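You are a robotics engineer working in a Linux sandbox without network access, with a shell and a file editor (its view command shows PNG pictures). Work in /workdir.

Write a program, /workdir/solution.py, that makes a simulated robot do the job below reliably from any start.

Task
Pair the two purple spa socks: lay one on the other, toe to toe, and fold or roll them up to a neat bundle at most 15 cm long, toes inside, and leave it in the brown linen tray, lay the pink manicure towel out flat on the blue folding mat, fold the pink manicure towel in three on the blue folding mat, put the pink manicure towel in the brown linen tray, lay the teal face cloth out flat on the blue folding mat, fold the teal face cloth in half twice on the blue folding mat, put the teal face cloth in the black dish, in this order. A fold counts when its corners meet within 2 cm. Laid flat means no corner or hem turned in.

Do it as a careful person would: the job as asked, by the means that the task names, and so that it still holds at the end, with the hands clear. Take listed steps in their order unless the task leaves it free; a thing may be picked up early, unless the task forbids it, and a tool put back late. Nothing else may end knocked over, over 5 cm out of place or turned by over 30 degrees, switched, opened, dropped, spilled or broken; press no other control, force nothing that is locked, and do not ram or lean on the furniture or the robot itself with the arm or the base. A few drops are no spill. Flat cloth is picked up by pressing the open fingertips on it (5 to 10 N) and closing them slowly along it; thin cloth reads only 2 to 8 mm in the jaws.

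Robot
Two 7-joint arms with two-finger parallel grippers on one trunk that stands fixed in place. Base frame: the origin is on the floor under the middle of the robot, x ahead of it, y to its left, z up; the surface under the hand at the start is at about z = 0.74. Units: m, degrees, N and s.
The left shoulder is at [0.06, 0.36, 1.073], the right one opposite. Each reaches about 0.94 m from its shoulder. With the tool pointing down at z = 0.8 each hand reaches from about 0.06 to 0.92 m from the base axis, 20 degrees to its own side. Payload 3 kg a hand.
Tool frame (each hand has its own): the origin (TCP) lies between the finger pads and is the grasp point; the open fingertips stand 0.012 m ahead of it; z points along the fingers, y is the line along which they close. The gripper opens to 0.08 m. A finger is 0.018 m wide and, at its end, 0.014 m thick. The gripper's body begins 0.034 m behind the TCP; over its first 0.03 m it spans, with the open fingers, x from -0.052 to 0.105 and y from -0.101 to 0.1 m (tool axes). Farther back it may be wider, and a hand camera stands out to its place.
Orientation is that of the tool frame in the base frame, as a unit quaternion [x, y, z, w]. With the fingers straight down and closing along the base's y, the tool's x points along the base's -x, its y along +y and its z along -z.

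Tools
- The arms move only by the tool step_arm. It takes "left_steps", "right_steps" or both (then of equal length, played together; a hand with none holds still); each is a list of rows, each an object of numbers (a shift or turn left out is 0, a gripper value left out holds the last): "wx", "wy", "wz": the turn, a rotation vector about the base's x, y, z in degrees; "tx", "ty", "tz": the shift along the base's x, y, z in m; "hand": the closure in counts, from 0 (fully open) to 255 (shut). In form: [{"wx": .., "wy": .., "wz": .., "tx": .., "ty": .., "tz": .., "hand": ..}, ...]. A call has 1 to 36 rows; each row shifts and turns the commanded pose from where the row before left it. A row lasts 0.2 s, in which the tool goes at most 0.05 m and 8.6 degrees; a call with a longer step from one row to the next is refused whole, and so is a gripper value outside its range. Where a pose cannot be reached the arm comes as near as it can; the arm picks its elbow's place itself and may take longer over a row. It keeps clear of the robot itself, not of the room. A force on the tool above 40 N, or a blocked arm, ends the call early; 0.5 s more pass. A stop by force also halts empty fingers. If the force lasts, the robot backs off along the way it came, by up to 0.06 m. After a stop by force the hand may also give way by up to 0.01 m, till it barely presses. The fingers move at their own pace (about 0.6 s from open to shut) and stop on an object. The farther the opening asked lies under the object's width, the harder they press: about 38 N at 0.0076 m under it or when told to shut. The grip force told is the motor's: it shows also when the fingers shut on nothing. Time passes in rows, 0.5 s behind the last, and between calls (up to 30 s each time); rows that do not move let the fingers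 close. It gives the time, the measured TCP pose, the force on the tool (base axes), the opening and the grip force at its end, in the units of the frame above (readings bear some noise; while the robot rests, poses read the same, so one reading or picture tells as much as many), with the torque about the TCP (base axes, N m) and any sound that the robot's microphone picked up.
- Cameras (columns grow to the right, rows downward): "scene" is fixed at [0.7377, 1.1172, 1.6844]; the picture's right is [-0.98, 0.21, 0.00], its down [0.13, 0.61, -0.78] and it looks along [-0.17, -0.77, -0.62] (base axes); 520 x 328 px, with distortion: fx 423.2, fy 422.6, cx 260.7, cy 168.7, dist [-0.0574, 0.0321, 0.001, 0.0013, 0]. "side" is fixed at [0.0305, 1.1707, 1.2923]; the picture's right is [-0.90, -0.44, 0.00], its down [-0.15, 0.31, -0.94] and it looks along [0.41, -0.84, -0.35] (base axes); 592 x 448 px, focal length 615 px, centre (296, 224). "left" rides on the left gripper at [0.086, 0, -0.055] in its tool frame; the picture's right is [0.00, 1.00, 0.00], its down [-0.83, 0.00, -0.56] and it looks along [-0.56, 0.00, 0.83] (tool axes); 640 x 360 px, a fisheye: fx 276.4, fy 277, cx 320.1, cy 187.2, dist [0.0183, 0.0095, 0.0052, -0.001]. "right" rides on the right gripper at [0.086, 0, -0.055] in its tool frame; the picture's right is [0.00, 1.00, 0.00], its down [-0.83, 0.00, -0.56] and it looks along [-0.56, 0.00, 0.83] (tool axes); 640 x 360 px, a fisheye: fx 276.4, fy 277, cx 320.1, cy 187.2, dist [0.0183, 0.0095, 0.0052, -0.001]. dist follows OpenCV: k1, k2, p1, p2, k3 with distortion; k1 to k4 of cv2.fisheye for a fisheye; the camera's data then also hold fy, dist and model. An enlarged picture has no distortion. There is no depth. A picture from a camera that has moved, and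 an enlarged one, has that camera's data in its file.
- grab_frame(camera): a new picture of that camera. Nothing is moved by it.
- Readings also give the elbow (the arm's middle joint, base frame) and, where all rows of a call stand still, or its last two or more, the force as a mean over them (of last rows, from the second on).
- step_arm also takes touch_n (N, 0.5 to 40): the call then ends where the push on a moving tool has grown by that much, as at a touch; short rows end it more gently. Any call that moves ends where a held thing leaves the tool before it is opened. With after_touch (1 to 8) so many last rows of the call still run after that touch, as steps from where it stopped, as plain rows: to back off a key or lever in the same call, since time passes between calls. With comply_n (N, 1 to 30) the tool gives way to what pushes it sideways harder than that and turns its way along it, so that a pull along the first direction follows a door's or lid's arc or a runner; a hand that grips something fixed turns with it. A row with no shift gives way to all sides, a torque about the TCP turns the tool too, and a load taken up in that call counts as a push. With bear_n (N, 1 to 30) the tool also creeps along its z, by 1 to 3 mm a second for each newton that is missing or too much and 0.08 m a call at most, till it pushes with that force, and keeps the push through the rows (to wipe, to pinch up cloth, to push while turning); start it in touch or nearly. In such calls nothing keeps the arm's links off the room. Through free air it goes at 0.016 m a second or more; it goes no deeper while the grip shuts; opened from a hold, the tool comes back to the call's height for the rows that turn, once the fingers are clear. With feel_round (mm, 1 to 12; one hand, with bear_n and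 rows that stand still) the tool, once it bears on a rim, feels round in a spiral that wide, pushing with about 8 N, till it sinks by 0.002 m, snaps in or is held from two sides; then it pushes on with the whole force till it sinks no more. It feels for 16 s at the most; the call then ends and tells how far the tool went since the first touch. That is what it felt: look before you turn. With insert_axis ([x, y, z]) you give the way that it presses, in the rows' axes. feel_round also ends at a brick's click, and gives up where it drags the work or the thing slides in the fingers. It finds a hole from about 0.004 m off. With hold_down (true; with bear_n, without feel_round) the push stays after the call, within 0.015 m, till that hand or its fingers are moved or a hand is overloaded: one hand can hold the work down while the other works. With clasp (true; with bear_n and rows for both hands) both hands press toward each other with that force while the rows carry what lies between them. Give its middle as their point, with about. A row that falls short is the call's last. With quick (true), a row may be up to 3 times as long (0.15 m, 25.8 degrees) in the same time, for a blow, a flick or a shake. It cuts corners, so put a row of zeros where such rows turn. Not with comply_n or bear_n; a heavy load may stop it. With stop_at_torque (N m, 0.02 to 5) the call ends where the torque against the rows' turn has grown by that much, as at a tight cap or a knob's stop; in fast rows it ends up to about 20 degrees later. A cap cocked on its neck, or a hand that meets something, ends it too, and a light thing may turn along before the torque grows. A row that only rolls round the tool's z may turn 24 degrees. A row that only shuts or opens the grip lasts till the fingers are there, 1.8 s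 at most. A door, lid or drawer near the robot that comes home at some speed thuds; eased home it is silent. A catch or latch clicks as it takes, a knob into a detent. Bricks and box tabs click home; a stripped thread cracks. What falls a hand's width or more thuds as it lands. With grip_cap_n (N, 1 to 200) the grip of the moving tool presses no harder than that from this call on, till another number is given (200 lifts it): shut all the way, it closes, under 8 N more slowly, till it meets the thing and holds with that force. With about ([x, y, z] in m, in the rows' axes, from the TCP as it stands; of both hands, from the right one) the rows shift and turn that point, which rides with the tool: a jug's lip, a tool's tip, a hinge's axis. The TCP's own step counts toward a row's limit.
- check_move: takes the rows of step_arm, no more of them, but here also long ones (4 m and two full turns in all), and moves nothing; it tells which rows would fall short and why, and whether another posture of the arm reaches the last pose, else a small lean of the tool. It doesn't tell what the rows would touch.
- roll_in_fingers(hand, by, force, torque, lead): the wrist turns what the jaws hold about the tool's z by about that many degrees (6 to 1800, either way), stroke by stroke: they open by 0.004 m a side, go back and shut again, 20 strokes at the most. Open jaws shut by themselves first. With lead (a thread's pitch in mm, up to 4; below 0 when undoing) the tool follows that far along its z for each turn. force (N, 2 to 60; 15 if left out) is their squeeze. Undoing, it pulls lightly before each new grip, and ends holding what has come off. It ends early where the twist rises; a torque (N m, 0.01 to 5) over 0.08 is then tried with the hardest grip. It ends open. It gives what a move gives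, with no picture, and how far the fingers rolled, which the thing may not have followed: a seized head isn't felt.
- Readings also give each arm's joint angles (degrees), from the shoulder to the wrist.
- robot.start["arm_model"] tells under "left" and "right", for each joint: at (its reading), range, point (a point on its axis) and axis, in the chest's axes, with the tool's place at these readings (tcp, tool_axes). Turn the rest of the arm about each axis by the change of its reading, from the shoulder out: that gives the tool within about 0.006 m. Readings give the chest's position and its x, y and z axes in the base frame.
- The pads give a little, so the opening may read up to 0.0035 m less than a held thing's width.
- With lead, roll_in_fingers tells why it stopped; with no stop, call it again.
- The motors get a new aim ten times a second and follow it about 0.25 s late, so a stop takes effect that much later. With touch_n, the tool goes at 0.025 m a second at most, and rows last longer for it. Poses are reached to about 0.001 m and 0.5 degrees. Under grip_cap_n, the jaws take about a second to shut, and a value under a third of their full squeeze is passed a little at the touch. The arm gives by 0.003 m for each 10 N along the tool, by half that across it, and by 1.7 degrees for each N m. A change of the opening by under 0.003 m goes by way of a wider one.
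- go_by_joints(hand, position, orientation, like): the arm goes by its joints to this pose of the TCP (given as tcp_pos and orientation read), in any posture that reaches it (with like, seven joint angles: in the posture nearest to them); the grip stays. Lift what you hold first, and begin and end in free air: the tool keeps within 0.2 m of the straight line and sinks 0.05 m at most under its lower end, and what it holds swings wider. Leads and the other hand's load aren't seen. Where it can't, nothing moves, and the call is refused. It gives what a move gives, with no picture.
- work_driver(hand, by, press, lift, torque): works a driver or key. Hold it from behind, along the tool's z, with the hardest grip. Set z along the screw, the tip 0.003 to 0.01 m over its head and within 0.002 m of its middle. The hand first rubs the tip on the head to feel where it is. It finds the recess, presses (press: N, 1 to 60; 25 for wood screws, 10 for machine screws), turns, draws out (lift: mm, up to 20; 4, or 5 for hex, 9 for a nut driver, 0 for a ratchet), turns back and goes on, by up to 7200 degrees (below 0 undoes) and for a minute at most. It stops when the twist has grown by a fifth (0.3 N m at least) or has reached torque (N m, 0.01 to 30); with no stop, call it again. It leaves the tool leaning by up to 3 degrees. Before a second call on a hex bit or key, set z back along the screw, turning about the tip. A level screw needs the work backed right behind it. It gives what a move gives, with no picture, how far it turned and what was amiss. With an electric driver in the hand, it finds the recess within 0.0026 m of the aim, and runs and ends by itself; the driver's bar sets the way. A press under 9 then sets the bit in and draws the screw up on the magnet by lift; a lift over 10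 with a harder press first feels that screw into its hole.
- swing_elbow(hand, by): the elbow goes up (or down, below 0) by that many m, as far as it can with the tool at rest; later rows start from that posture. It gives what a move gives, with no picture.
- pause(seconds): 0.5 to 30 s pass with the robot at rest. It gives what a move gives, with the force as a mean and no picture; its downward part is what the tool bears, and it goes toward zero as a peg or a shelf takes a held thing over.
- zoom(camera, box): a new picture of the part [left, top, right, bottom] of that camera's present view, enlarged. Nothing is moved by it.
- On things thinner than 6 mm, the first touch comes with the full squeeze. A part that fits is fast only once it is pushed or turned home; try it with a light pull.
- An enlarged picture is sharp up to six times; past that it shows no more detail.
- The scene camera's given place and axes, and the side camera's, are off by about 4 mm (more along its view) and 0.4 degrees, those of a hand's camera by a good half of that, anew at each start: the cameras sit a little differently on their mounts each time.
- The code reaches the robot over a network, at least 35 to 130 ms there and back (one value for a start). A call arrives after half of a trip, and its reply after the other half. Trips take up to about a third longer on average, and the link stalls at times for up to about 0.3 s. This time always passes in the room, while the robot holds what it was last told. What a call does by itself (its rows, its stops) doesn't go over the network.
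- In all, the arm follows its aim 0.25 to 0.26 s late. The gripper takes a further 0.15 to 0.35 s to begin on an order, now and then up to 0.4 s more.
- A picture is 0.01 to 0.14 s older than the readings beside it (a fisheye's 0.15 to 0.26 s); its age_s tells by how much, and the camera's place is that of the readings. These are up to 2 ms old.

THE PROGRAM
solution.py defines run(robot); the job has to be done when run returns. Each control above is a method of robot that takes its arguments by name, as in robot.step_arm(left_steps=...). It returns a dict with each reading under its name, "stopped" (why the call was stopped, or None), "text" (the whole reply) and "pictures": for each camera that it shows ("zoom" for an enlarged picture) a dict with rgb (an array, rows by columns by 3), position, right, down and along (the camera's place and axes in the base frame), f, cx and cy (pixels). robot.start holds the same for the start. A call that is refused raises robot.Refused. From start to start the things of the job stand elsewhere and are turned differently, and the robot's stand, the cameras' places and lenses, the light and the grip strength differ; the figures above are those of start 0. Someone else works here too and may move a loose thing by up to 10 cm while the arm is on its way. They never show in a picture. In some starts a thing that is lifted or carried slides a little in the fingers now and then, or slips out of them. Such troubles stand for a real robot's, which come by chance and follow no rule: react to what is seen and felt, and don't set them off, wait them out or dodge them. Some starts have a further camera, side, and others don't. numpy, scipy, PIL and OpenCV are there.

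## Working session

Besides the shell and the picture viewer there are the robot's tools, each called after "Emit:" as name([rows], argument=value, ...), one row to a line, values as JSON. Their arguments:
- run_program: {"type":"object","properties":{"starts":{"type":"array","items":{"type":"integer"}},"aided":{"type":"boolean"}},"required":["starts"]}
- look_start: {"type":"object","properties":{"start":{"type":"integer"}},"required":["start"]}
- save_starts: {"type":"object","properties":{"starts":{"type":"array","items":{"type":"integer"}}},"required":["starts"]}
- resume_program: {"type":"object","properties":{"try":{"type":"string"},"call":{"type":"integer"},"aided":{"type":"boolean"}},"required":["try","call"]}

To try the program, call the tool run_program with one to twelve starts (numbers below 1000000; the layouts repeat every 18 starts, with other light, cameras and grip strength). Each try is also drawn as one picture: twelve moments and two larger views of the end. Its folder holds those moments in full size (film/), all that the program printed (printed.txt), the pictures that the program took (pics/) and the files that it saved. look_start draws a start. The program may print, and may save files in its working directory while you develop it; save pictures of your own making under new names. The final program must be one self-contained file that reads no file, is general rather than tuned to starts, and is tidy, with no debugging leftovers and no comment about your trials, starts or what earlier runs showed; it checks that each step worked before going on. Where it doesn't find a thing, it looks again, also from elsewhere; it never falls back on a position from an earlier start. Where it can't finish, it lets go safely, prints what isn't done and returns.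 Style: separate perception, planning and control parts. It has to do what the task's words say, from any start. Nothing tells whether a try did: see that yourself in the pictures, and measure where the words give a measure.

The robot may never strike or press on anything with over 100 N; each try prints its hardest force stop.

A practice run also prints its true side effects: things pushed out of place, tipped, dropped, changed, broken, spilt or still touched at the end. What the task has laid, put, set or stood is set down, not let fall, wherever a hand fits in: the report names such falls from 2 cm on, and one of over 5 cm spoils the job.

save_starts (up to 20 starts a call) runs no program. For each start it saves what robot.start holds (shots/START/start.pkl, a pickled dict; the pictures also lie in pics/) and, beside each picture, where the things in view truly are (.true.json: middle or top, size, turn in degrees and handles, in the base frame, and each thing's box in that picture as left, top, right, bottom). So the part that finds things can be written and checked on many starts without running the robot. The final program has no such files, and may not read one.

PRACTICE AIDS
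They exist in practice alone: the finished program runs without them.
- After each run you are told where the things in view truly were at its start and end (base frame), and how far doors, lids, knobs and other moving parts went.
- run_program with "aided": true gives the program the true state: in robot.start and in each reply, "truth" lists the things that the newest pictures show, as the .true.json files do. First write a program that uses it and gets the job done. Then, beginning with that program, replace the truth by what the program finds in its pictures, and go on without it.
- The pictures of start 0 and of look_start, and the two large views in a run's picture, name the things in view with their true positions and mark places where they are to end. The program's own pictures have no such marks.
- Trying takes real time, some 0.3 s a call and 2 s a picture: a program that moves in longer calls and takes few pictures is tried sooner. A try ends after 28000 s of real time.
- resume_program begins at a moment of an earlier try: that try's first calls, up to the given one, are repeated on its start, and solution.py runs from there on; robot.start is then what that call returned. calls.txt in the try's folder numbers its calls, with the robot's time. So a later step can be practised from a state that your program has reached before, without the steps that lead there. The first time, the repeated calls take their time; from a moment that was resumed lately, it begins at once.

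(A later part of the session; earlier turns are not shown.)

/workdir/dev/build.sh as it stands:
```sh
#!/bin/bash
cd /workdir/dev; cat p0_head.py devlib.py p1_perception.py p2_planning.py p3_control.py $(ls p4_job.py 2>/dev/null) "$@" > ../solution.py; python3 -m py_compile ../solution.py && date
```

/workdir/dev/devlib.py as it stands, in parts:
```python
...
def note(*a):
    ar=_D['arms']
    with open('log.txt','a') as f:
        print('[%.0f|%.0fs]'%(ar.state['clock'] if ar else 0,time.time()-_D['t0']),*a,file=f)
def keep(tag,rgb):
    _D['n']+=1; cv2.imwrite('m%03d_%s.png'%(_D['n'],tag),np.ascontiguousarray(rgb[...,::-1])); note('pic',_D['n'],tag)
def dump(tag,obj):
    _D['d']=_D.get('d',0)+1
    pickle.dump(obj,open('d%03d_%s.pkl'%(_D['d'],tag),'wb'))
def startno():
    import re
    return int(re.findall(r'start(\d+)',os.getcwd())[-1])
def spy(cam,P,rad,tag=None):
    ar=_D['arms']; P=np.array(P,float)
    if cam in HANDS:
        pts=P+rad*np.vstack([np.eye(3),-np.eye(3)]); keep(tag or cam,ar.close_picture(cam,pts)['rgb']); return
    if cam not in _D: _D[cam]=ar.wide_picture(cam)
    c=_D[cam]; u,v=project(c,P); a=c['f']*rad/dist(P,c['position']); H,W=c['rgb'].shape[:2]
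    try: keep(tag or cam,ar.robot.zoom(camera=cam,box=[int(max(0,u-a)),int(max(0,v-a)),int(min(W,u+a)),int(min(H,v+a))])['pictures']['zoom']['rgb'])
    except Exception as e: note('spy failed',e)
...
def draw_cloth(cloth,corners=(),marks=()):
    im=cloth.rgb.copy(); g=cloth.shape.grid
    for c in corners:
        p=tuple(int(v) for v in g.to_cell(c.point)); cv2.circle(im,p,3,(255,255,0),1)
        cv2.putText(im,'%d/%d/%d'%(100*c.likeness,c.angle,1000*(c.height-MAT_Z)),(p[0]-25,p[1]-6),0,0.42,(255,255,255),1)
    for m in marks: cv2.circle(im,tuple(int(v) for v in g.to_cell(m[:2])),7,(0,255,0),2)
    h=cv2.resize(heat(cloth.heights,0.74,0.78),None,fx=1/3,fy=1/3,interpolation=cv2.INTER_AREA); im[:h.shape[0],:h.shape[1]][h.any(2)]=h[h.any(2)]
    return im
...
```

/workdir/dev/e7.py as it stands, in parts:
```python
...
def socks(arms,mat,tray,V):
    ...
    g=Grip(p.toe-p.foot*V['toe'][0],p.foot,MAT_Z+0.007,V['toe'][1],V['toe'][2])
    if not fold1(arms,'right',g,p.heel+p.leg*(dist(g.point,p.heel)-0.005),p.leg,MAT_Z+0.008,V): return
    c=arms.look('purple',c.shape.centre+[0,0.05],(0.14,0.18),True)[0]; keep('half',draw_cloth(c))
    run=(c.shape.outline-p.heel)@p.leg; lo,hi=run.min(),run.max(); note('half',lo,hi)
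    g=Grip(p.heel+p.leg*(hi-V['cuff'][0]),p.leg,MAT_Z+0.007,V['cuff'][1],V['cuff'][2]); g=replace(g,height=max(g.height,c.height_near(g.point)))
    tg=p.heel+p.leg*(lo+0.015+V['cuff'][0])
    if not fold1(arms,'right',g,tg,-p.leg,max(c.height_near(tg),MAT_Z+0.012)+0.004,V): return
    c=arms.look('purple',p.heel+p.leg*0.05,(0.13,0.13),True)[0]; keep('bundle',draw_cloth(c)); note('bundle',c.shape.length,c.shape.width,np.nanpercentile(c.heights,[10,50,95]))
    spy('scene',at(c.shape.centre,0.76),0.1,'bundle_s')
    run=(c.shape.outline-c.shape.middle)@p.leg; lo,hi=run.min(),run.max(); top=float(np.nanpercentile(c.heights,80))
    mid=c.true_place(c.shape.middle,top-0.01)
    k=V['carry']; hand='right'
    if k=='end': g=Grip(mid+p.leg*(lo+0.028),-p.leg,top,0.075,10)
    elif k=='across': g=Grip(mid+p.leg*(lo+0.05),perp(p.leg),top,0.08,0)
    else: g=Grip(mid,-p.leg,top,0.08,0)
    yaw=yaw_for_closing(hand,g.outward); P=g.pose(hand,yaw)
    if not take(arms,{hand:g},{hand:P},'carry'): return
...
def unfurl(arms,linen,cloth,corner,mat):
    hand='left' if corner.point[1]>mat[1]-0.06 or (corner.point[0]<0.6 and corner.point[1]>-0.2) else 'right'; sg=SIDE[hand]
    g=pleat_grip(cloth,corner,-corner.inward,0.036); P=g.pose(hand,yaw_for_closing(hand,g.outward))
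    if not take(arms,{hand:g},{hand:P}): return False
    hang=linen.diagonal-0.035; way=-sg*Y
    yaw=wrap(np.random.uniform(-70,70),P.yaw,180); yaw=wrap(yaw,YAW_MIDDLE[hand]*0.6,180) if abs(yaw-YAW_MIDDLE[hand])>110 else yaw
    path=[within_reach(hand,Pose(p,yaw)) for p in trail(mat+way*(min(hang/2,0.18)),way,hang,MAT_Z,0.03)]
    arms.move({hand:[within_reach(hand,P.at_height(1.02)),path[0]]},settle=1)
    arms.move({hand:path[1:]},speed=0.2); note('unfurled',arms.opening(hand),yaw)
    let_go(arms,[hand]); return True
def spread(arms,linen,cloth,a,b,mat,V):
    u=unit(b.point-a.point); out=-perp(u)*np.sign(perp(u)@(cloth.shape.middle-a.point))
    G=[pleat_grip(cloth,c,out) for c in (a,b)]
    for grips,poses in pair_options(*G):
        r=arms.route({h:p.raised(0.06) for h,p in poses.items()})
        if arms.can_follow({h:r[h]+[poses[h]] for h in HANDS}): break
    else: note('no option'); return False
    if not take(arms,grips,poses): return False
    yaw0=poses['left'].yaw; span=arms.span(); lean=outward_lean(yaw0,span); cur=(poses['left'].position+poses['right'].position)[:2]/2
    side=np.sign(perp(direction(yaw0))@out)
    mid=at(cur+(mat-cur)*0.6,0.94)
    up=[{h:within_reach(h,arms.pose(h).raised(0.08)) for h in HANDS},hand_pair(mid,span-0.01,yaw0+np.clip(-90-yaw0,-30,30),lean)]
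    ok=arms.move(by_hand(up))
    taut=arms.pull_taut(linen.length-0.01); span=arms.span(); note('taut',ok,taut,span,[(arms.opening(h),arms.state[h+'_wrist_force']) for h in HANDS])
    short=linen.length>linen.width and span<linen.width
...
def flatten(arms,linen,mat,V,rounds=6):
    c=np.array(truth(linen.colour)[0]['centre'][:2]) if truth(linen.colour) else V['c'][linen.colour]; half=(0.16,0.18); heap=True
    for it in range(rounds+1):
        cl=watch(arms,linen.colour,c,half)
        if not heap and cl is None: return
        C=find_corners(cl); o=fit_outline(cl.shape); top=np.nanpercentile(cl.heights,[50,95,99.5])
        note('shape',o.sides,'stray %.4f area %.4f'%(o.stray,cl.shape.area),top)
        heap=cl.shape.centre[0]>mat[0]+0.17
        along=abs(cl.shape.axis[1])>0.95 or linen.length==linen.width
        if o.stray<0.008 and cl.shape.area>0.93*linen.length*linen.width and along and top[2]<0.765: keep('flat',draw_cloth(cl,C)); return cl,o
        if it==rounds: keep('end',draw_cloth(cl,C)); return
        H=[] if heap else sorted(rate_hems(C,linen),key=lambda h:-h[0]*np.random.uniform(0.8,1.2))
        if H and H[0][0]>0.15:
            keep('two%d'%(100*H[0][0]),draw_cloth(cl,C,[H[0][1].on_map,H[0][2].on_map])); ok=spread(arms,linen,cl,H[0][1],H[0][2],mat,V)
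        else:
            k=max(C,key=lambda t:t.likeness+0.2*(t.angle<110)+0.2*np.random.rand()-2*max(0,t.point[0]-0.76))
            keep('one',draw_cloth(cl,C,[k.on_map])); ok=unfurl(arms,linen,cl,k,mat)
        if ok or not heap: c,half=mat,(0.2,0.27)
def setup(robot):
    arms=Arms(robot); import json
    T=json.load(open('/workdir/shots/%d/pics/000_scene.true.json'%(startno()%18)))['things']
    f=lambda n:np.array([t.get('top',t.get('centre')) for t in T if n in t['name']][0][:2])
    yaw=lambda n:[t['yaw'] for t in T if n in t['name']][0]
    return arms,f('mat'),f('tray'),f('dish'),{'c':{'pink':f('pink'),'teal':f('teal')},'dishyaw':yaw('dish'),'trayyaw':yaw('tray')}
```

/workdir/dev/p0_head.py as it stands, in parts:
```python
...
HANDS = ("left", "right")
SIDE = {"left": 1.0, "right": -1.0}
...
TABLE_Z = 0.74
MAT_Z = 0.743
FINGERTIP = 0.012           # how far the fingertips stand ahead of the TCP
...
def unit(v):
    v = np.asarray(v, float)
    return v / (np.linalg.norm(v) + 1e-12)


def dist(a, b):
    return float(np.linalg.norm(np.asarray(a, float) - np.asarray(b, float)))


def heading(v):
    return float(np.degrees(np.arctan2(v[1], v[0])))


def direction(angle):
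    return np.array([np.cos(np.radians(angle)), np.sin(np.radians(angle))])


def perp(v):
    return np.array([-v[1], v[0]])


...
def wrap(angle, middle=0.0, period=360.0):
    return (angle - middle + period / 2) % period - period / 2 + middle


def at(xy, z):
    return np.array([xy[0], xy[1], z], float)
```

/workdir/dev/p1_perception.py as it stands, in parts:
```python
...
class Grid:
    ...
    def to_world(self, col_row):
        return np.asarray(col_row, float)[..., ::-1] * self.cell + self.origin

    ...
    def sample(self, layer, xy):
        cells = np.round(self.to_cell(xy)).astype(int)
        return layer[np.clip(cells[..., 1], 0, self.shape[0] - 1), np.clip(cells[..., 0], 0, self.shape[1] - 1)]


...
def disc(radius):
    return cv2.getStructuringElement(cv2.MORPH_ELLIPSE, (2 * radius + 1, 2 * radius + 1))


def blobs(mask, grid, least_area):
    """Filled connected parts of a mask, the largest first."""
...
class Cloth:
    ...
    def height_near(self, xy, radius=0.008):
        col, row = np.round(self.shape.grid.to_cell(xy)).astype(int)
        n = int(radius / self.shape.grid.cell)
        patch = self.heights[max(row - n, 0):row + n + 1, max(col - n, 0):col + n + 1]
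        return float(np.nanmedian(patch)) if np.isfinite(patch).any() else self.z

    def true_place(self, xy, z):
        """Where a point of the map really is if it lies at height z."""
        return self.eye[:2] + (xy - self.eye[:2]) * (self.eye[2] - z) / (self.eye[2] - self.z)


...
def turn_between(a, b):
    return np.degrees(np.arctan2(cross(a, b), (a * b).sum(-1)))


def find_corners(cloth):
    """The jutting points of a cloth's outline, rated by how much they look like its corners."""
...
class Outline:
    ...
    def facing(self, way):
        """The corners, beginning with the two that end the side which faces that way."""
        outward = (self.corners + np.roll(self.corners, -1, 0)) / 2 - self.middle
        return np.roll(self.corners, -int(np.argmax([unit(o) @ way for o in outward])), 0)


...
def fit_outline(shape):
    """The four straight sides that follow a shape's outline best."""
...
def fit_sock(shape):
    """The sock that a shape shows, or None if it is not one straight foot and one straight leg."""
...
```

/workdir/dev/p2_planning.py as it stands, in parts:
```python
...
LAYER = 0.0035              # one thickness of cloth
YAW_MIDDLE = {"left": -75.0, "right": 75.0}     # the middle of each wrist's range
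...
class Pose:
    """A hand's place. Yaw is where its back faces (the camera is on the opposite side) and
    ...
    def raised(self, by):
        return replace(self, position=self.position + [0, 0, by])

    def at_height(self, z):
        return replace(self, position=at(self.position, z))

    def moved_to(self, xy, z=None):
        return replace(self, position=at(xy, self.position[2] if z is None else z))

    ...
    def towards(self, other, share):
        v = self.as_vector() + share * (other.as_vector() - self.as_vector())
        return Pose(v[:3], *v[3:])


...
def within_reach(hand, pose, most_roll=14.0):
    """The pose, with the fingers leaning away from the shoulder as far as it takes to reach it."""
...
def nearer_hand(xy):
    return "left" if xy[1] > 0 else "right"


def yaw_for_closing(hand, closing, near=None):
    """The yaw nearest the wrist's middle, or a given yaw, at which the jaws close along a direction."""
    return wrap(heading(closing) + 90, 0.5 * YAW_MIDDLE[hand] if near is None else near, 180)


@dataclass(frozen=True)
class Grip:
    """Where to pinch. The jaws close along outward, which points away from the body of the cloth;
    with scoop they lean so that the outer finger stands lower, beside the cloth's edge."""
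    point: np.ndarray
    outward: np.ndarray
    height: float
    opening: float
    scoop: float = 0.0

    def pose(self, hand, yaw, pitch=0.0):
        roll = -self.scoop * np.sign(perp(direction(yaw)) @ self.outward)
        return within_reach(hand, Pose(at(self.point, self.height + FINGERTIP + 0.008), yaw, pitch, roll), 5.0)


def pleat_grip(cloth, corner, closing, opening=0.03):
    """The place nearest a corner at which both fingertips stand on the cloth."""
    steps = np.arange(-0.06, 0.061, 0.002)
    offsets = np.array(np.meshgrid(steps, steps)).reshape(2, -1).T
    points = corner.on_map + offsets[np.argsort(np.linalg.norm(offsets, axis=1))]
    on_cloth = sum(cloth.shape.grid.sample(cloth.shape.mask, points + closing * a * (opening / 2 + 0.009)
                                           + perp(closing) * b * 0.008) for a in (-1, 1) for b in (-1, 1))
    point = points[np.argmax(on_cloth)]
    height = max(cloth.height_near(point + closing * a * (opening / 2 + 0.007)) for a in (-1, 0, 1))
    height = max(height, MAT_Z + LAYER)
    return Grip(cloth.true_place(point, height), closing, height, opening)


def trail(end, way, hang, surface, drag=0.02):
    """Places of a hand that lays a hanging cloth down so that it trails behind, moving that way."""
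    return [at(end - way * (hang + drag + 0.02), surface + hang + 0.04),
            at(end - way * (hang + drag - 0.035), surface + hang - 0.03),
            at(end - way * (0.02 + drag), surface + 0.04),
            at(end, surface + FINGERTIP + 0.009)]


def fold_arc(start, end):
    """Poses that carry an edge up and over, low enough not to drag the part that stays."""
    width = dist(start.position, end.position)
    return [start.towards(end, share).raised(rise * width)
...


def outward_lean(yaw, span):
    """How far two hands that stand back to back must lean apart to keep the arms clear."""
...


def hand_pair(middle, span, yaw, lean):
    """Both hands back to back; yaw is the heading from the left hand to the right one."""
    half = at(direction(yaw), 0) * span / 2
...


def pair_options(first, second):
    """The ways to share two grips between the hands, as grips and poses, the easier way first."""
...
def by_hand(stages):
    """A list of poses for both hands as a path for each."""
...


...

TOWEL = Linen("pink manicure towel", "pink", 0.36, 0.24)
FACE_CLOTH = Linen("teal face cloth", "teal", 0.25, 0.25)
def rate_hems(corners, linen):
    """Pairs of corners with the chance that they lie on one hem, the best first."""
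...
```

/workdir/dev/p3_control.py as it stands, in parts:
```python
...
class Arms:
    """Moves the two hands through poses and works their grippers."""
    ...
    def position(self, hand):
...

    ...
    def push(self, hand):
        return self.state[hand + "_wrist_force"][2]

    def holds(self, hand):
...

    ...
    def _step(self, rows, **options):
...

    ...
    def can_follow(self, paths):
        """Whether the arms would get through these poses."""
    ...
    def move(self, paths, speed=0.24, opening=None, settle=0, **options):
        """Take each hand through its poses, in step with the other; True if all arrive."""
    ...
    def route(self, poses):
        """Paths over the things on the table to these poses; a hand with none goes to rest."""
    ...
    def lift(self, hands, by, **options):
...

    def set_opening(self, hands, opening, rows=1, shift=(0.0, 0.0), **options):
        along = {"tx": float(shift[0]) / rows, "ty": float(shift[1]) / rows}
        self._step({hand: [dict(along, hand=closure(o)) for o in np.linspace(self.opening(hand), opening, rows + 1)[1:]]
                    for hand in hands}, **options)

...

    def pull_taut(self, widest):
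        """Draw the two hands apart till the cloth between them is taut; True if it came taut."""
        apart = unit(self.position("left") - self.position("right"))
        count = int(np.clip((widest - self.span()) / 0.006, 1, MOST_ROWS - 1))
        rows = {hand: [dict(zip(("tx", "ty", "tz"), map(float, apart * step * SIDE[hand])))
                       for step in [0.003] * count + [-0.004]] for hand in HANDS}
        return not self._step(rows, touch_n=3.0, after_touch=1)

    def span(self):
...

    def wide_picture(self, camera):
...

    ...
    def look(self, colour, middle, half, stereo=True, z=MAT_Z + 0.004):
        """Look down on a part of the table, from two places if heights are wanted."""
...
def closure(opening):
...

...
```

View /workdir/v/a.png

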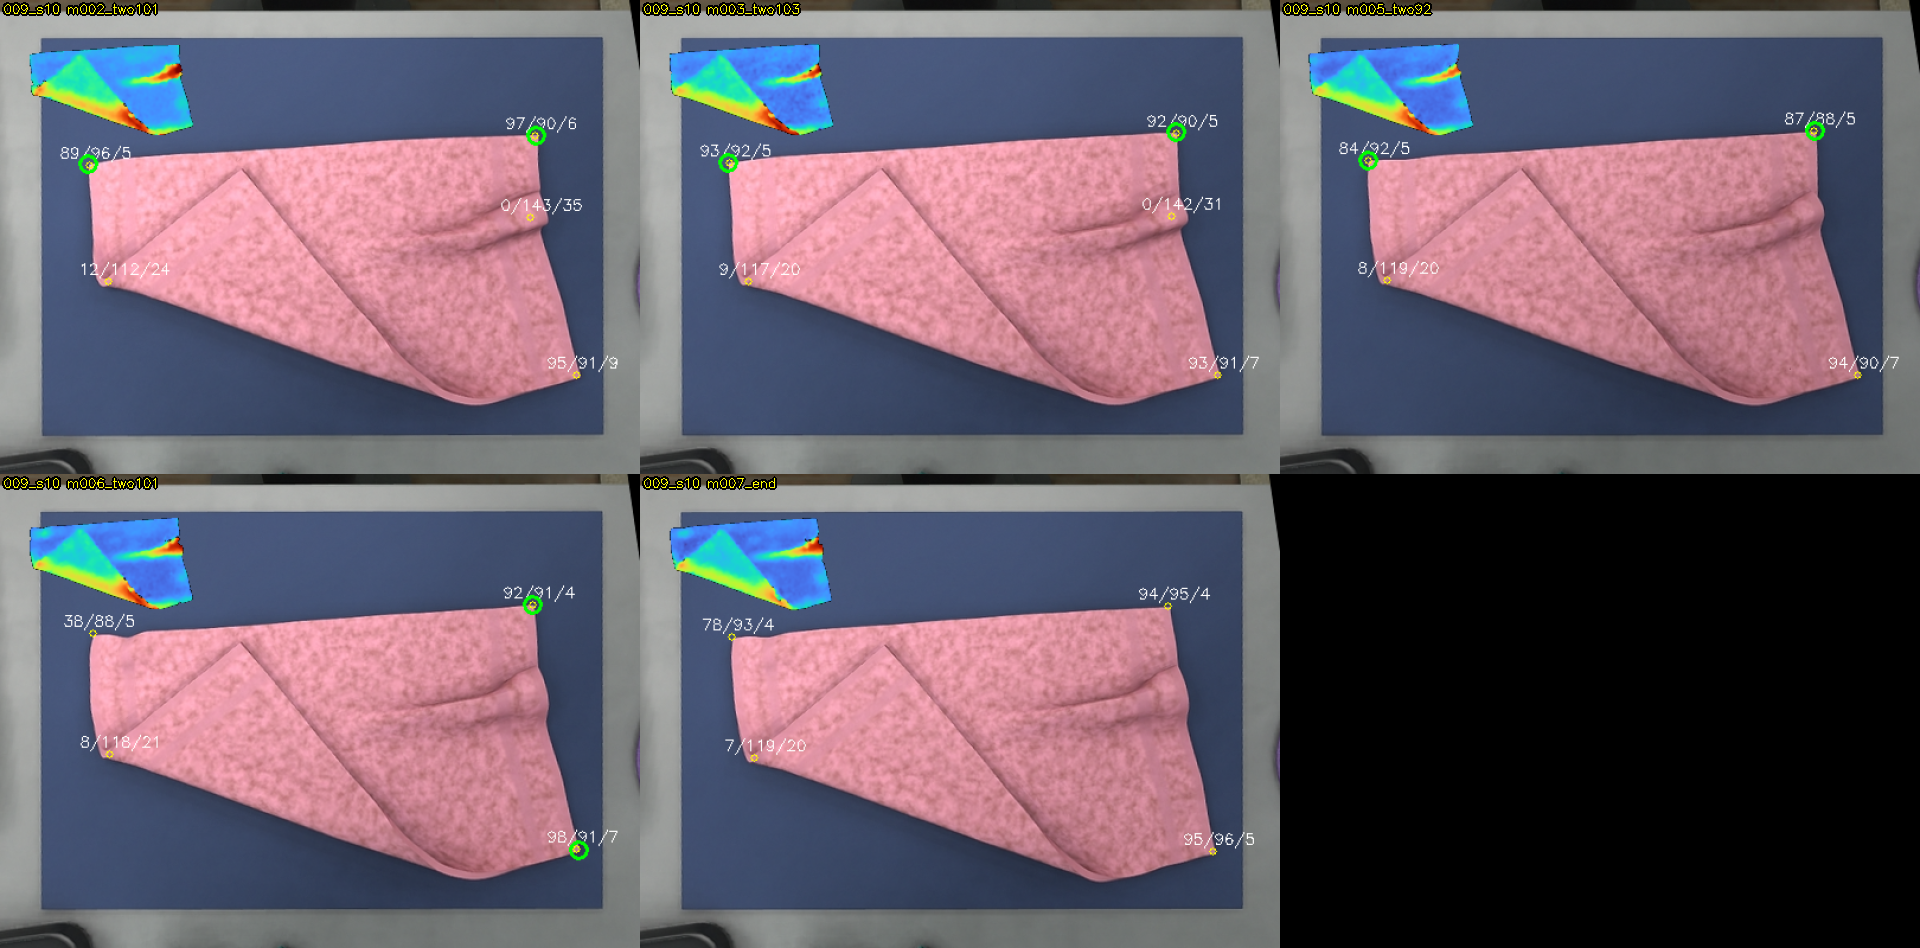

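```bash
cd /workdir/dev; python3 - <<'E'
s=open('p2_planning.py').read()
a=s.index('@dataclass(frozen=True)\nclass Grip'); b=s.index('def trail')
s=s[:a]+'''@dataclass(frozen=True)
class Grip:
    """Where to pinch. The inner finger stays at point while the outer one, which starts an opening
    away in the direction outward, gathers the cloth against it. Scoop leans the outer finger lower."""
    point: np.ndarray
    outward: np.ndarray
    height: float
    opening: float
    scoop: float = 0.0

    def pose(self, hand, yaw, pitch=0.0):
        roll = -self.scoop * np.sign(perp(direction(yaw)) @ self.outward)
        place = at(self.point + self.outward * self.opening / 2, self.height + FINGERTIP + 0.006)
        return within_reach(hand, Pose(place, yaw, pitch, roll), 4.0)


def corner_grip(cloth, corner, outward, opening):
    """The grip nearest a corner that has cloth all the way from the inner finger to the outer one."""
    steps = np.arange(-0.09, 0.091, 0.002)
    offsets = np.array(np.meshgrid(steps, steps)).reshape(2, -1).T
    middles = corner.on_map + offsets[np.argsort(np.linalg.norm(offsets, axis=1))]
    spots = [outward * a + perp(outward) * b
             for a in (-opening / 2 - 0.009, 0, opening / 2 - 0.008) for b in (-0.009, 0.009)]
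    middle = middles[np.argmax(sum(cloth.shape.grid.sample(cloth.shape.mask, middles + spot) for spot in spots))]
    heights = [cloth.height_near(middle + outward * a * (opening / 2 + 0.007)) for a in (-1, 0, 1)]
    point = cloth.true_place(middle, np.median(heights)) - outward * opening / 2
    return Grip(point, outward, max(np.median(heights), MAT_Z + LAYER), opening)


'''+s[b:]
s=s.replace('0.36, 0.24)','0.38, 0.25)')
open('p2_planning.py','w').write(s)
s=open('p3_control.py').read()
a=s.index('    def set_opening'); b=s.index('    def pull_taut')
s=s[:a]+'''    def work_jaws(self, openings, shifts, rows, **options):
        """Open or close the jaws evenly while the hands shift."""
        steps = {}
        for hand, opening in openings.items():
            shift = dict(zip(("tx", "ty", "tz"), map(float, np.asarray(shifts[hand]) / rows)))
            steps[hand] = [dict(shift, hand=closure(o)) for o in np.linspace(self.opening(hand), opening, rows + 1)[1:]]
        return self._step(steps, **options)

    def press(self, hands, force):
        """Creep down till the fingertips bear on what lies under them."""
        for rows in (6, 5, 5, 5):
            self._step({hand: [{}] * rows for hand in hands}, bear_n=force)
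            note("press", {h: (round(float(self.position(h)[2]), 4), self.state[h + "_wrist_force"]) for h in hands})  # DEV
            if all(self.push(hand) > 0.6 * force for hand in hands):
                return True
        return False

    def pinch(self, grips, force=7.0):
        """Press the open fingertips on the cloth and sweep the outer ones up to the inner ones."""
        self.press(grips, force)
        rows = int(max(grip.opening for grip in grips.values()) / 0.008)
        for _ in range(3):
            shifts = {hand: at(-grip.outward * max(self.opening(hand) - 0.004, 0.002) / 2, 0) for hand, grip in grips.items()}
            if self.work_jaws(dict.fromkeys(grips, 0.0), shifts, rows, bear_n=force):
                break
            rows = 2
        if any(self.state[hand + "_grip_force"] < 15 for hand in grips):
            self._step({hand: [{}] * 2 for hand in grips})
        note("pinch", {h: (round(float(self.position(h)[2]), 4), self.opening(h), self.state[h + "_grip_force"], self.push(h)) for h in grips})  # DEV
        return all(self.holds(hand) for hand in grips)

'''+s[b:]
open('p3_control.py','w').write(s)
E
cat > e8.py <<'E'
X,Y=np.array([1.,0]),np.array([0.,1])
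def take(arms,grips,poses,tag=None,force=7.0):
    hands=list(poses); op={h:g.opening for h,g in grips.items()}
    r=arms.route({h:p.raised(0.06) for h,p in poses.items()})
    if tag:
        if not arms.move(r,opening=op,settle=2): return False
        dump('hover_'+tag,arms.wide_picture(hands[0]))
        if not arms.move(poses): return False
    elif not arms.move({h:r[h]+[poses.get(h,r[h][-1])] for h in HANDS},opening=op): return False
    if arms.pinch(grips,force): return True
    let_go(arms,hands); return False
def let_go(arms,hands,w=0.04):
    arms.work_jaws(dict.fromkeys(hands,w),dict.fromkeys(hands,[0,0,0.004]),2); arms.lift(hands,0.06)
def smooth_off(arms,hands,way,w,press=True):
    if press: arms._step({h:[{}]*3 for h in hands},bear_n=3.0); note('smooth',{h:(arms.position(h)[2],arms.state[h+'_wrist_force']) for h in hands})
    arms.work_jaws(dict.fromkeys(hands,w),dict.fromkeys(hands,at(way*(w/2-0.003),0)),4)
    arms.move({h:arms.pose(h).moved_to(arms.position(h)[:2],arms.position(h)[2]+0.06) for h in hands})
def flip_off(arms,hands,way,w,style):
    if style=='plain': arms.work_jaws(dict.fromkeys(hands,w),dict.fromkeys(hands,[0,0,0.003]),3); arms.lift(hands,0.06)
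    else:
        arms.work_jaws(dict.fromkeys(hands,0.05),dict.fromkeys(hands,at(way*0.015,0.003)),3)
        arms.move({h:[arms.pose(h).moved_to(arms.position(h)[:2]+way*d,arms.position(h)[2]+z) for d,z in ((0.008,0.012),(0.045,0.018),(0.05,0.07))] for h in hands},speed=0.1)
# ---------------- socks
def shift_end(arms,tip,out,other,tip2,out2,V,w):
    hand='left'; s0=w-0.005
    g=Grip(tip-out*s0,out,TABLE_Z+0.003,w,3); yaw=yaw_for_closing(hand,out); P=g.pose(hand,yaw)
    if not take(arms,{hand:g},{hand:P},'sock'): return False
    S=arms.pose(hand); E=Pose(at(tip2-out2*s0,TABLE_Z+FINGERTIP+0.011),yaw+turn_between(out,out2)); L=dist(g.point,other); h=V['h']
    r=(L-h+0.015)/L
    def way(P,k,z,s): return S.towards(E,s).moved_to(other+(P.position[:2]-other)*k,TABLE_Z+FINGERTIP+z)
    arms.move({hand:[way(S,r,h,0.3),way(E,r+0.03,h,0.7),way(E,0.93,0.04,1),E]},speed=0.16)
    smooth_off(arms,[hand],out2,w+0.005); return True
def fold1(arms,hand,g,target,out2,top,style,tag='fold'):
    yaw=yaw_for_closing(hand,g.outward); P=g.pose(hand,yaw)
    if not take(arms,{hand:g},{hand:P},tag): return False
    now=arms.pose(hand)
    E=Pose(at(target,top+FINGERTIP+0.004),yaw+turn_between(g.outward,-out2),0,0)
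    arms.move({hand:fold_arc(now,E)},speed=0.14); note('folded',arms.opening(hand),arms.push(hand))
    flip_off(arms,[hand],out2,0.05,style); return True
def socks(arms,mat,tray,V):
    here=mat+[0.04,0.41]
    L=arms.look('purple',here,(0.22,0.2),False,0.742); B,A=sorted([fit_sock(c.shape) for c in L],key=lambda s:s.heel[1])
    shift_end(arms,A.cuff,A.leg,A.toe,B.cuff+unit(B.cuff-B.toe)*V['over'],B.leg,V,0.045)
    c=arms.look('purple',here,(0.22,0.2),False,0.742)[0]; keep('step1',c.rgb)
    rest=c.shape.mask&~cv2.dilate(B.shape.mask,disc(4)); r=blobs(rest,c.shape.grid,0.0005)[0]
    pts=r.grid.to_world(np.argwhere(r.mask)[:,::-1]); far=pts[np.argmax(np.linalg.norm(pts-B.cuff,axis=1))]
    d=np.linalg.norm(pts-far,axis=1); foot=unit(pts[(d>0.05)&(d<0.07)].mean(0)-pts[(d>0.11)&(d<0.13)].mean(0)); m=pts[(d>0.05)&(d<0.07)].mean(0); toe=m+foot*((pts-m)@foot).max()
    note('toe',toe,foot,A.toe,A.foot)
    shift_end(arms,toe,foot,B.cuff,B.toe,B.foot,V,0.052)
    c=arms.look('purple',B.shape.centre,(0.22,0.14),True,0.744)[0]; keep('pair',draw_cloth(c,[],[B.toe,B.cuff])); note('pair',c.shape.area,B.shape.area)
    p=B; w=0.06
    g=Grip(p.toe-p.foot*(w-0.003),p.foot,TABLE_Z+0.006,w,3)
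    if not fold1(arms,'left',g,p.heel+p.leg*(dist(g.point,p.heel)-0.005),p.leg,TABLE_Z+0.01,'plain'): return
    c=arms.look('purple',p.heel+p.leg*0.08,(0.16,0.14),True)[0]; keep('half',draw_cloth(c))
    run=(c.shape.outline-p.heel)@p.leg; lo,hi=run.min(),run.max(); note('half',lo,hi)
    w=V['cw']; g=Grip(p.heel+p.leg*(hi-w+0.005),p.leg,TABLE_Z+0.01,w,3)
    tg=p.heel+p.leg*(lo+0.012+w-0.005)
    if not fold1(arms,'left',g,tg,-p.leg,max(c.height_near(tg),TABLE_Z+0.012)+0.008,V['style']): return
    c=arms.look('purple',p.heel+p.leg*0.06,(0.14,0.14),True,0.755)[0]; keep('bundle',draw_cloth(c)); note('bundle',c.shape.length,c.shape.width,np.nanpercentile(c.heights,[10,50,95]))
    spy('scene',at(c.shape.centre,0.76),0.1,'bundle_s')
# ---------------- linen
def unfurl(arms,linen,cloth,corner,mat):
    hand='left' if corner.point[1]>mat[1]-0.06 or (corner.point[0]<0.6 and corner.point[1]>-0.2) else 'right'; sg=SIDE[hand]
    g=corner_grip(cloth,corner,-corner.inward,0.05); way=-sg*Y
    turn=turn_between(g.outward,way)+np.random.uniform(-30,30)
    yaw=yaw_for_closing(hand,g.outward,YAW_MIDDLE[hand]*0.8-turn/2); P=g.pose(hand,yaw)
    if not take(arms,{hand:g},{hand:P}): return False
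    hang=linen.diagonal-0.05
    path=[within_reach(hand,Pose(p,yaw+turn)) for p in trail(mat+way*min(hang/2-0.02,0.16),way,hang,MAT_Z,0.03)]
    arms.move({hand:[within_reach(hand,P.at_height(1.02)),path[0]]},settle=1)
    arms.move({hand:path[1:]},speed=0.2); note('unfurled',arms.opening(hand),yaw,turn)
    smooth_off(arms,[hand],direction(heading(g.outward)+turn),0.055,False); return True
def take_two(arms,G,tag=None,onward=None):
    for grips,poses in pair_options(*G):
        r=arms.route({h:p.raised(0.06) for h,p in poses.items()})
        if arms.can_follow({h:r[h]+[poses[h]]+(onward(h,grips[h],poses[h]) if onward else []) for h in HANDS}): break
    else: note('no option'); return None
    return (grips,poses) if take(arms,grips,poses,tag) else None
def spread(arms,linen,cloth,a,b,mat,V):
    u=unit(b.point-a.point); out=-perp(u)*np.sign(perp(u)@(cloth.shape.middle-a.point)); w=V['w']
    got=take_two(arms,[corner_grip(cloth,c,out,w) for c in (a,b)])
    if not got: return False
    grips,poses=got
    yaw0=poses['left'].yaw; span=arms.span(); lean=outward_lean(yaw0,span); cur=(poses['left'].position+poses['right'].position)[:2]/2
    side=np.sign(perp(direction(yaw0))@out)
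    mid=at(cur+(mat-cur)*0.6,0.94)
    up=[{h:within_reach(h,arms.pose(h).raised(0.08)) for h in HANDS},hand_pair(mid,span-0.004,yaw0+np.clip(-90-yaw0,-30,30),lean)]
    ok=arms.move(by_hand(up))
    taut=arms.pull_taut(linen.length-0.005); span=arms.span(); note('taut',ok,taut,span,[(arms.opening(h),arms.state[h+'_wrist_force']) for h in HANDS])
    short=linen.length>linen.width and span<linen.width
    size=linen.length if short else linen.width; hang=size-w+0.008
    if linen.length==linen.width: yaws=sorted((-180,-90,0),key=lambda y:abs(y-yaw0)-50*(y==-90))
    elif short: yaws=sorted((-180,0),key=lambda y:abs(y-yaw0))+[-90]
    else: yaws=[-90]
    y1=wrap(heading(arms.position('right')-arms.position('left')),-90); m0=(arms.position('left')+arms.position('right'))/2
    for yaw in yaws:
        way=perp(direction(yaw))*side; T=trail(mat+way*(hang-size/2),way,hang,MAT_Z,0.03)
        stages=[hand_pair(p,span-0.003,yaw,max(lean,outward_lean(yaw,span))) for p in T]
        swing=[hand_pair(m0+(T[0]-m0)*s,span-0.006,y1+(yaw-y1)*s,max(lean,outward_lean(y1+(yaw-y1)*s,span))) for s in (0.2,0.4,0.6,0.8)]
        if arms.can_follow(by_hand(swing+stages)): break
    note('lay',yaw0,yaw,way,hang)
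    arms.move(by_hand(swing+stages[:1]),settle=1)
    arms.move(by_hand(stages[1:]),speed=0.16); note('laid',[(arms.opening(h),arms.state[h+'_wrist_force']) for h in HANDS])
    smooth_off(arms,HANDS,way,w+0.005,V['press']); return True
def watch(arms,colour,c,half):
    for _ in range(3):
        L=arms.look(colour,c,half)
        if L and L[0].whole: return L[0]
        if L: c=L[0].shape.centre; note('cut off',c)
        half=(min(half[0]+0.03,0.23),half[1]+0.03)
    return L[0] if L else None
def flatten(arms,linen,mat,V,rounds=6):
    c=V['c'][linen.colour]; half=(0.16,0.18); heap=True
    for it in range(rounds+1):
        cl=watch(arms,linen.colour,c,half)
        C=find_corners(cl); o=fit_outline(cl.shape); top=np.nanpercentile(cl.heights,[50,95,99.5])
        note('shape',o.sides,'stray %.4f area %.4f'%(o.stray,cl.shape.area),top)
        heap=cl.shape.centre[0]>mat[0]+0.17
        along=abs(cl.shape.axis[1])>0.95 or linen.length==linen.width
        if o.stray<0.010 and cl.shape.area>0.93*linen.length*linen.width and along and top[2]<0.768: keep('flat',draw_cloth(cl,C)); return cl,o
        if it==rounds: keep('end',draw_cloth(cl,C)); return None,None
        H=[] if heap else sorted(rate_hems(C,linen),key=lambda h:-h[0]*np.random.uniform(0.8,1.2))
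        if H and H[0][0]>0.2:
            keep('two%d'%(100*H[0][0]),draw_cloth(cl,C,[H[0][1].on_map,H[0][2].on_map])); ok=spread(arms,linen,cl,H[0][1],H[0][2],mat,V)
        else:
            k=max(C,key=lambda t:t.likeness+0.2*(t.angle<110)+0.2*np.random.rand()-4*max(0,t.point[0]-0.74))
            keep('one',draw_cloth(cl,C,[k.on_map])); ok=unfurl(arms,linen,cl,k,mat)
        if ok or not heap: c,half=mat,(0.2,0.27)
def fold_side(arms,cloth,o,way,reach,layers,V,two,w):
    a,b,c,d=o.facing(way); s0=w-0.005; u=unit(b-a)
    inn=unit(d-a+c-b); top=MAT_Z+layers*LAYER
    ends=[(a+u*0.016,d),(b-u*0.016,c)] if two else [((a+b)/2,(c+d)/2)]
    G=[Grip(p+inn*s0,-inn,top,w,3) for p,_ in ends]
    def target(g):
        p,q=min(ends,key=lambda e:dist(e[0],g.point)); t=p+inn*(reach((q-p)@inn)-s0)
        return at(t,max(cloth.height_near(t),top)+layers*LAYER+FINGERTIP+0.004)
    def onward(h,g,P): return [within_reach(h,q) for q in fold_arc(P,Pose(target(g),P.yaw,outward_lean(P.yaw if h=='left' else P.yaw-180,dist(a,b)-0.03) if two else 0))]
    if two:
        got=take_two(arms,G,'fold',onward)
        if not got: return False
        grips,poses=got
    else:
        h=nearer_hand((a+b+c+d)/4); grips={h:G[0]}; poses={h:G[0].pose(h,yaw_for_closing(h,inn))}
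        if not take(arms,grips,poses,'fold'): return False
    arms.move({h:onward(h,grips[h],arms.pose(h)) for h in grips},speed=0.12); note('folded',[(arms.opening(h),arms.state[h+'_wrist_force']) for h in grips])
    spy('scene',arms.position(list(grips)[0]),0.2,'foldend')
    flip_off(arms,list(grips),inn,w,V['style']); return True
def seen(arms,linen,c,half,tag):
    cl=watch(arms,linen.colour,c,half); o=fit_outline(cl.shape); keep(tag,draw_cloth(cl)); note(tag,o.corners.ravel(),o.sides,o.stray,np.nanpercentile(cl.heights,[5,50,95,99.5])); return cl,o
def fold_linen(arms,linen,mat,cl,o,V):
    w=V['fw']; note('flat',o.corners.ravel())
    if linen is TOWEL: steps=[(Y,lambda L:L*2/3-0.01,1,V['two'],w),(-Y,lambda L:L-0.003,1,V['two'],w)]
    else: steps=[(Y,lambda L:L,1,V['two'],w),(-X,lambda L:L,2,False,w+0.01)]
    for way,reach,layers,two,w in steps:
        for _ in range(3):
            ok=fold_side(arms,cl,o,way,reach,layers,V,two,w)
            cl,o=seen(arms,linen,o.middle,(0.16,0.22 if linen is TOWEL else 0.16),'fold' if ok else 'missed')
            if ok: break
    return cl,o
def stow(arms,linen,cl,o,goal,gyaw,V):
    way=Y if linen is TOWEL else X; hand='right'
    a,b,c,d=o.facing(way); inn=unit(d-a+c-b); size=(d-a+c-b)@inn/2; w=V['cw']; s0=w-0.012
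    g=Grip((a+b)/2+inn*s0,-inn,MAT_Z+0.02,w,V['scoop']); 
    way2=direction(wrap(gyaw,90,90)); turn=turn_between(-inn,way2)
    yaw=yaw_for_closing(hand,inn,30-turn/2); P=g.pose(hand,yaw)
    if not take(arms,{hand:g},{hand:P},'carry'): return
    S=arms.pose(hand); hang=size-s0
    T=[within_reach(hand,Pose(p,yaw+turn)) for p in trail(goal+way2*(hang-size/2),way2,hang,0.744+0.008,0.0)]
    z=0.775+hang+0.055
    arms.move({hand:[S.moved_to(S.position[:2]+inn*hang*0.6,z),within_reach(hand,T[0].at_height(z))]},speed=0.15,settle=2)
    spy('scene',arms.position(hand)-[0,0,0.04],0.16,'carried'); dump('over',arms.wide_picture(hand)); note('carried',arms.opening(hand))
    arms.move({hand:T},speed=0.08); note('down',arms.push(hand))
    smooth_off(arms,[hand],way2,0.055,False)
    seen(arms,linen,goal,(0.17,0.17),'stowed')
def setup(robot):
    arms=Arms(robot); import json
    T=json.load(open('/workdir/shots/%d/pics/000_scene.true.json'%(startno()%18)))['things']
    f=lambda n:np.array([t.get('top',t.get('centre')) for t in T if n in t['name']][0][:2])
    yaw=lambda n:[t['yaw'] for t in T if n in t['name']][0]
    return arms,f('mat'),f('tray'),f('dish'),{'c':{'pink':f('pink'),'teal':f('teal')},'dishyaw':yaw('dish'),'trayyaw':yaw('tray')}
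E
cat > r8.py <<'E'
def run(robot):
    arms,mat,tray,dish,V=setup(robot); s=startno()
    try:
        if s<4:
            V.update(h=(0.15,0.21)[s%2],over=(0,0.015)[s//2],cw=(0.05,0.06)[s//2],style=('plain','sweep')[s%2]); note(V)
            socks(arms,mat,tray,V)
        else:
            k=(s-4)//2; linen=(TOWEL,FACE_CLOTH)[s%2]
            V.update(w=(0.05,0.06,0.06,0.05)[k],press=k%2==0,fw=(0.05,0.06,0.05,0.06)[k],style=('plain','plain','sweep','sweep')[k],two=k!=1,cw=(0.06,0.075)[k%2],scoop=(6,3)[k//2]); note(V)
            cl,o=flatten(arms,linen,mat,V,6)
            if cl is None: return
            cl,o=fold_linen(arms,linen,mat,cl,o,V)
            stow(arms,linen,cl,o,*((tray+[0,0.06],V['trayyaw']) if linen is TOWEL else (dish,V['dishyaw'])),V)
    except Exception: note(traceback.format_exc())
E
./build.sh e8.py r8.py
```

```text
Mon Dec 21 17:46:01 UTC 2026
```

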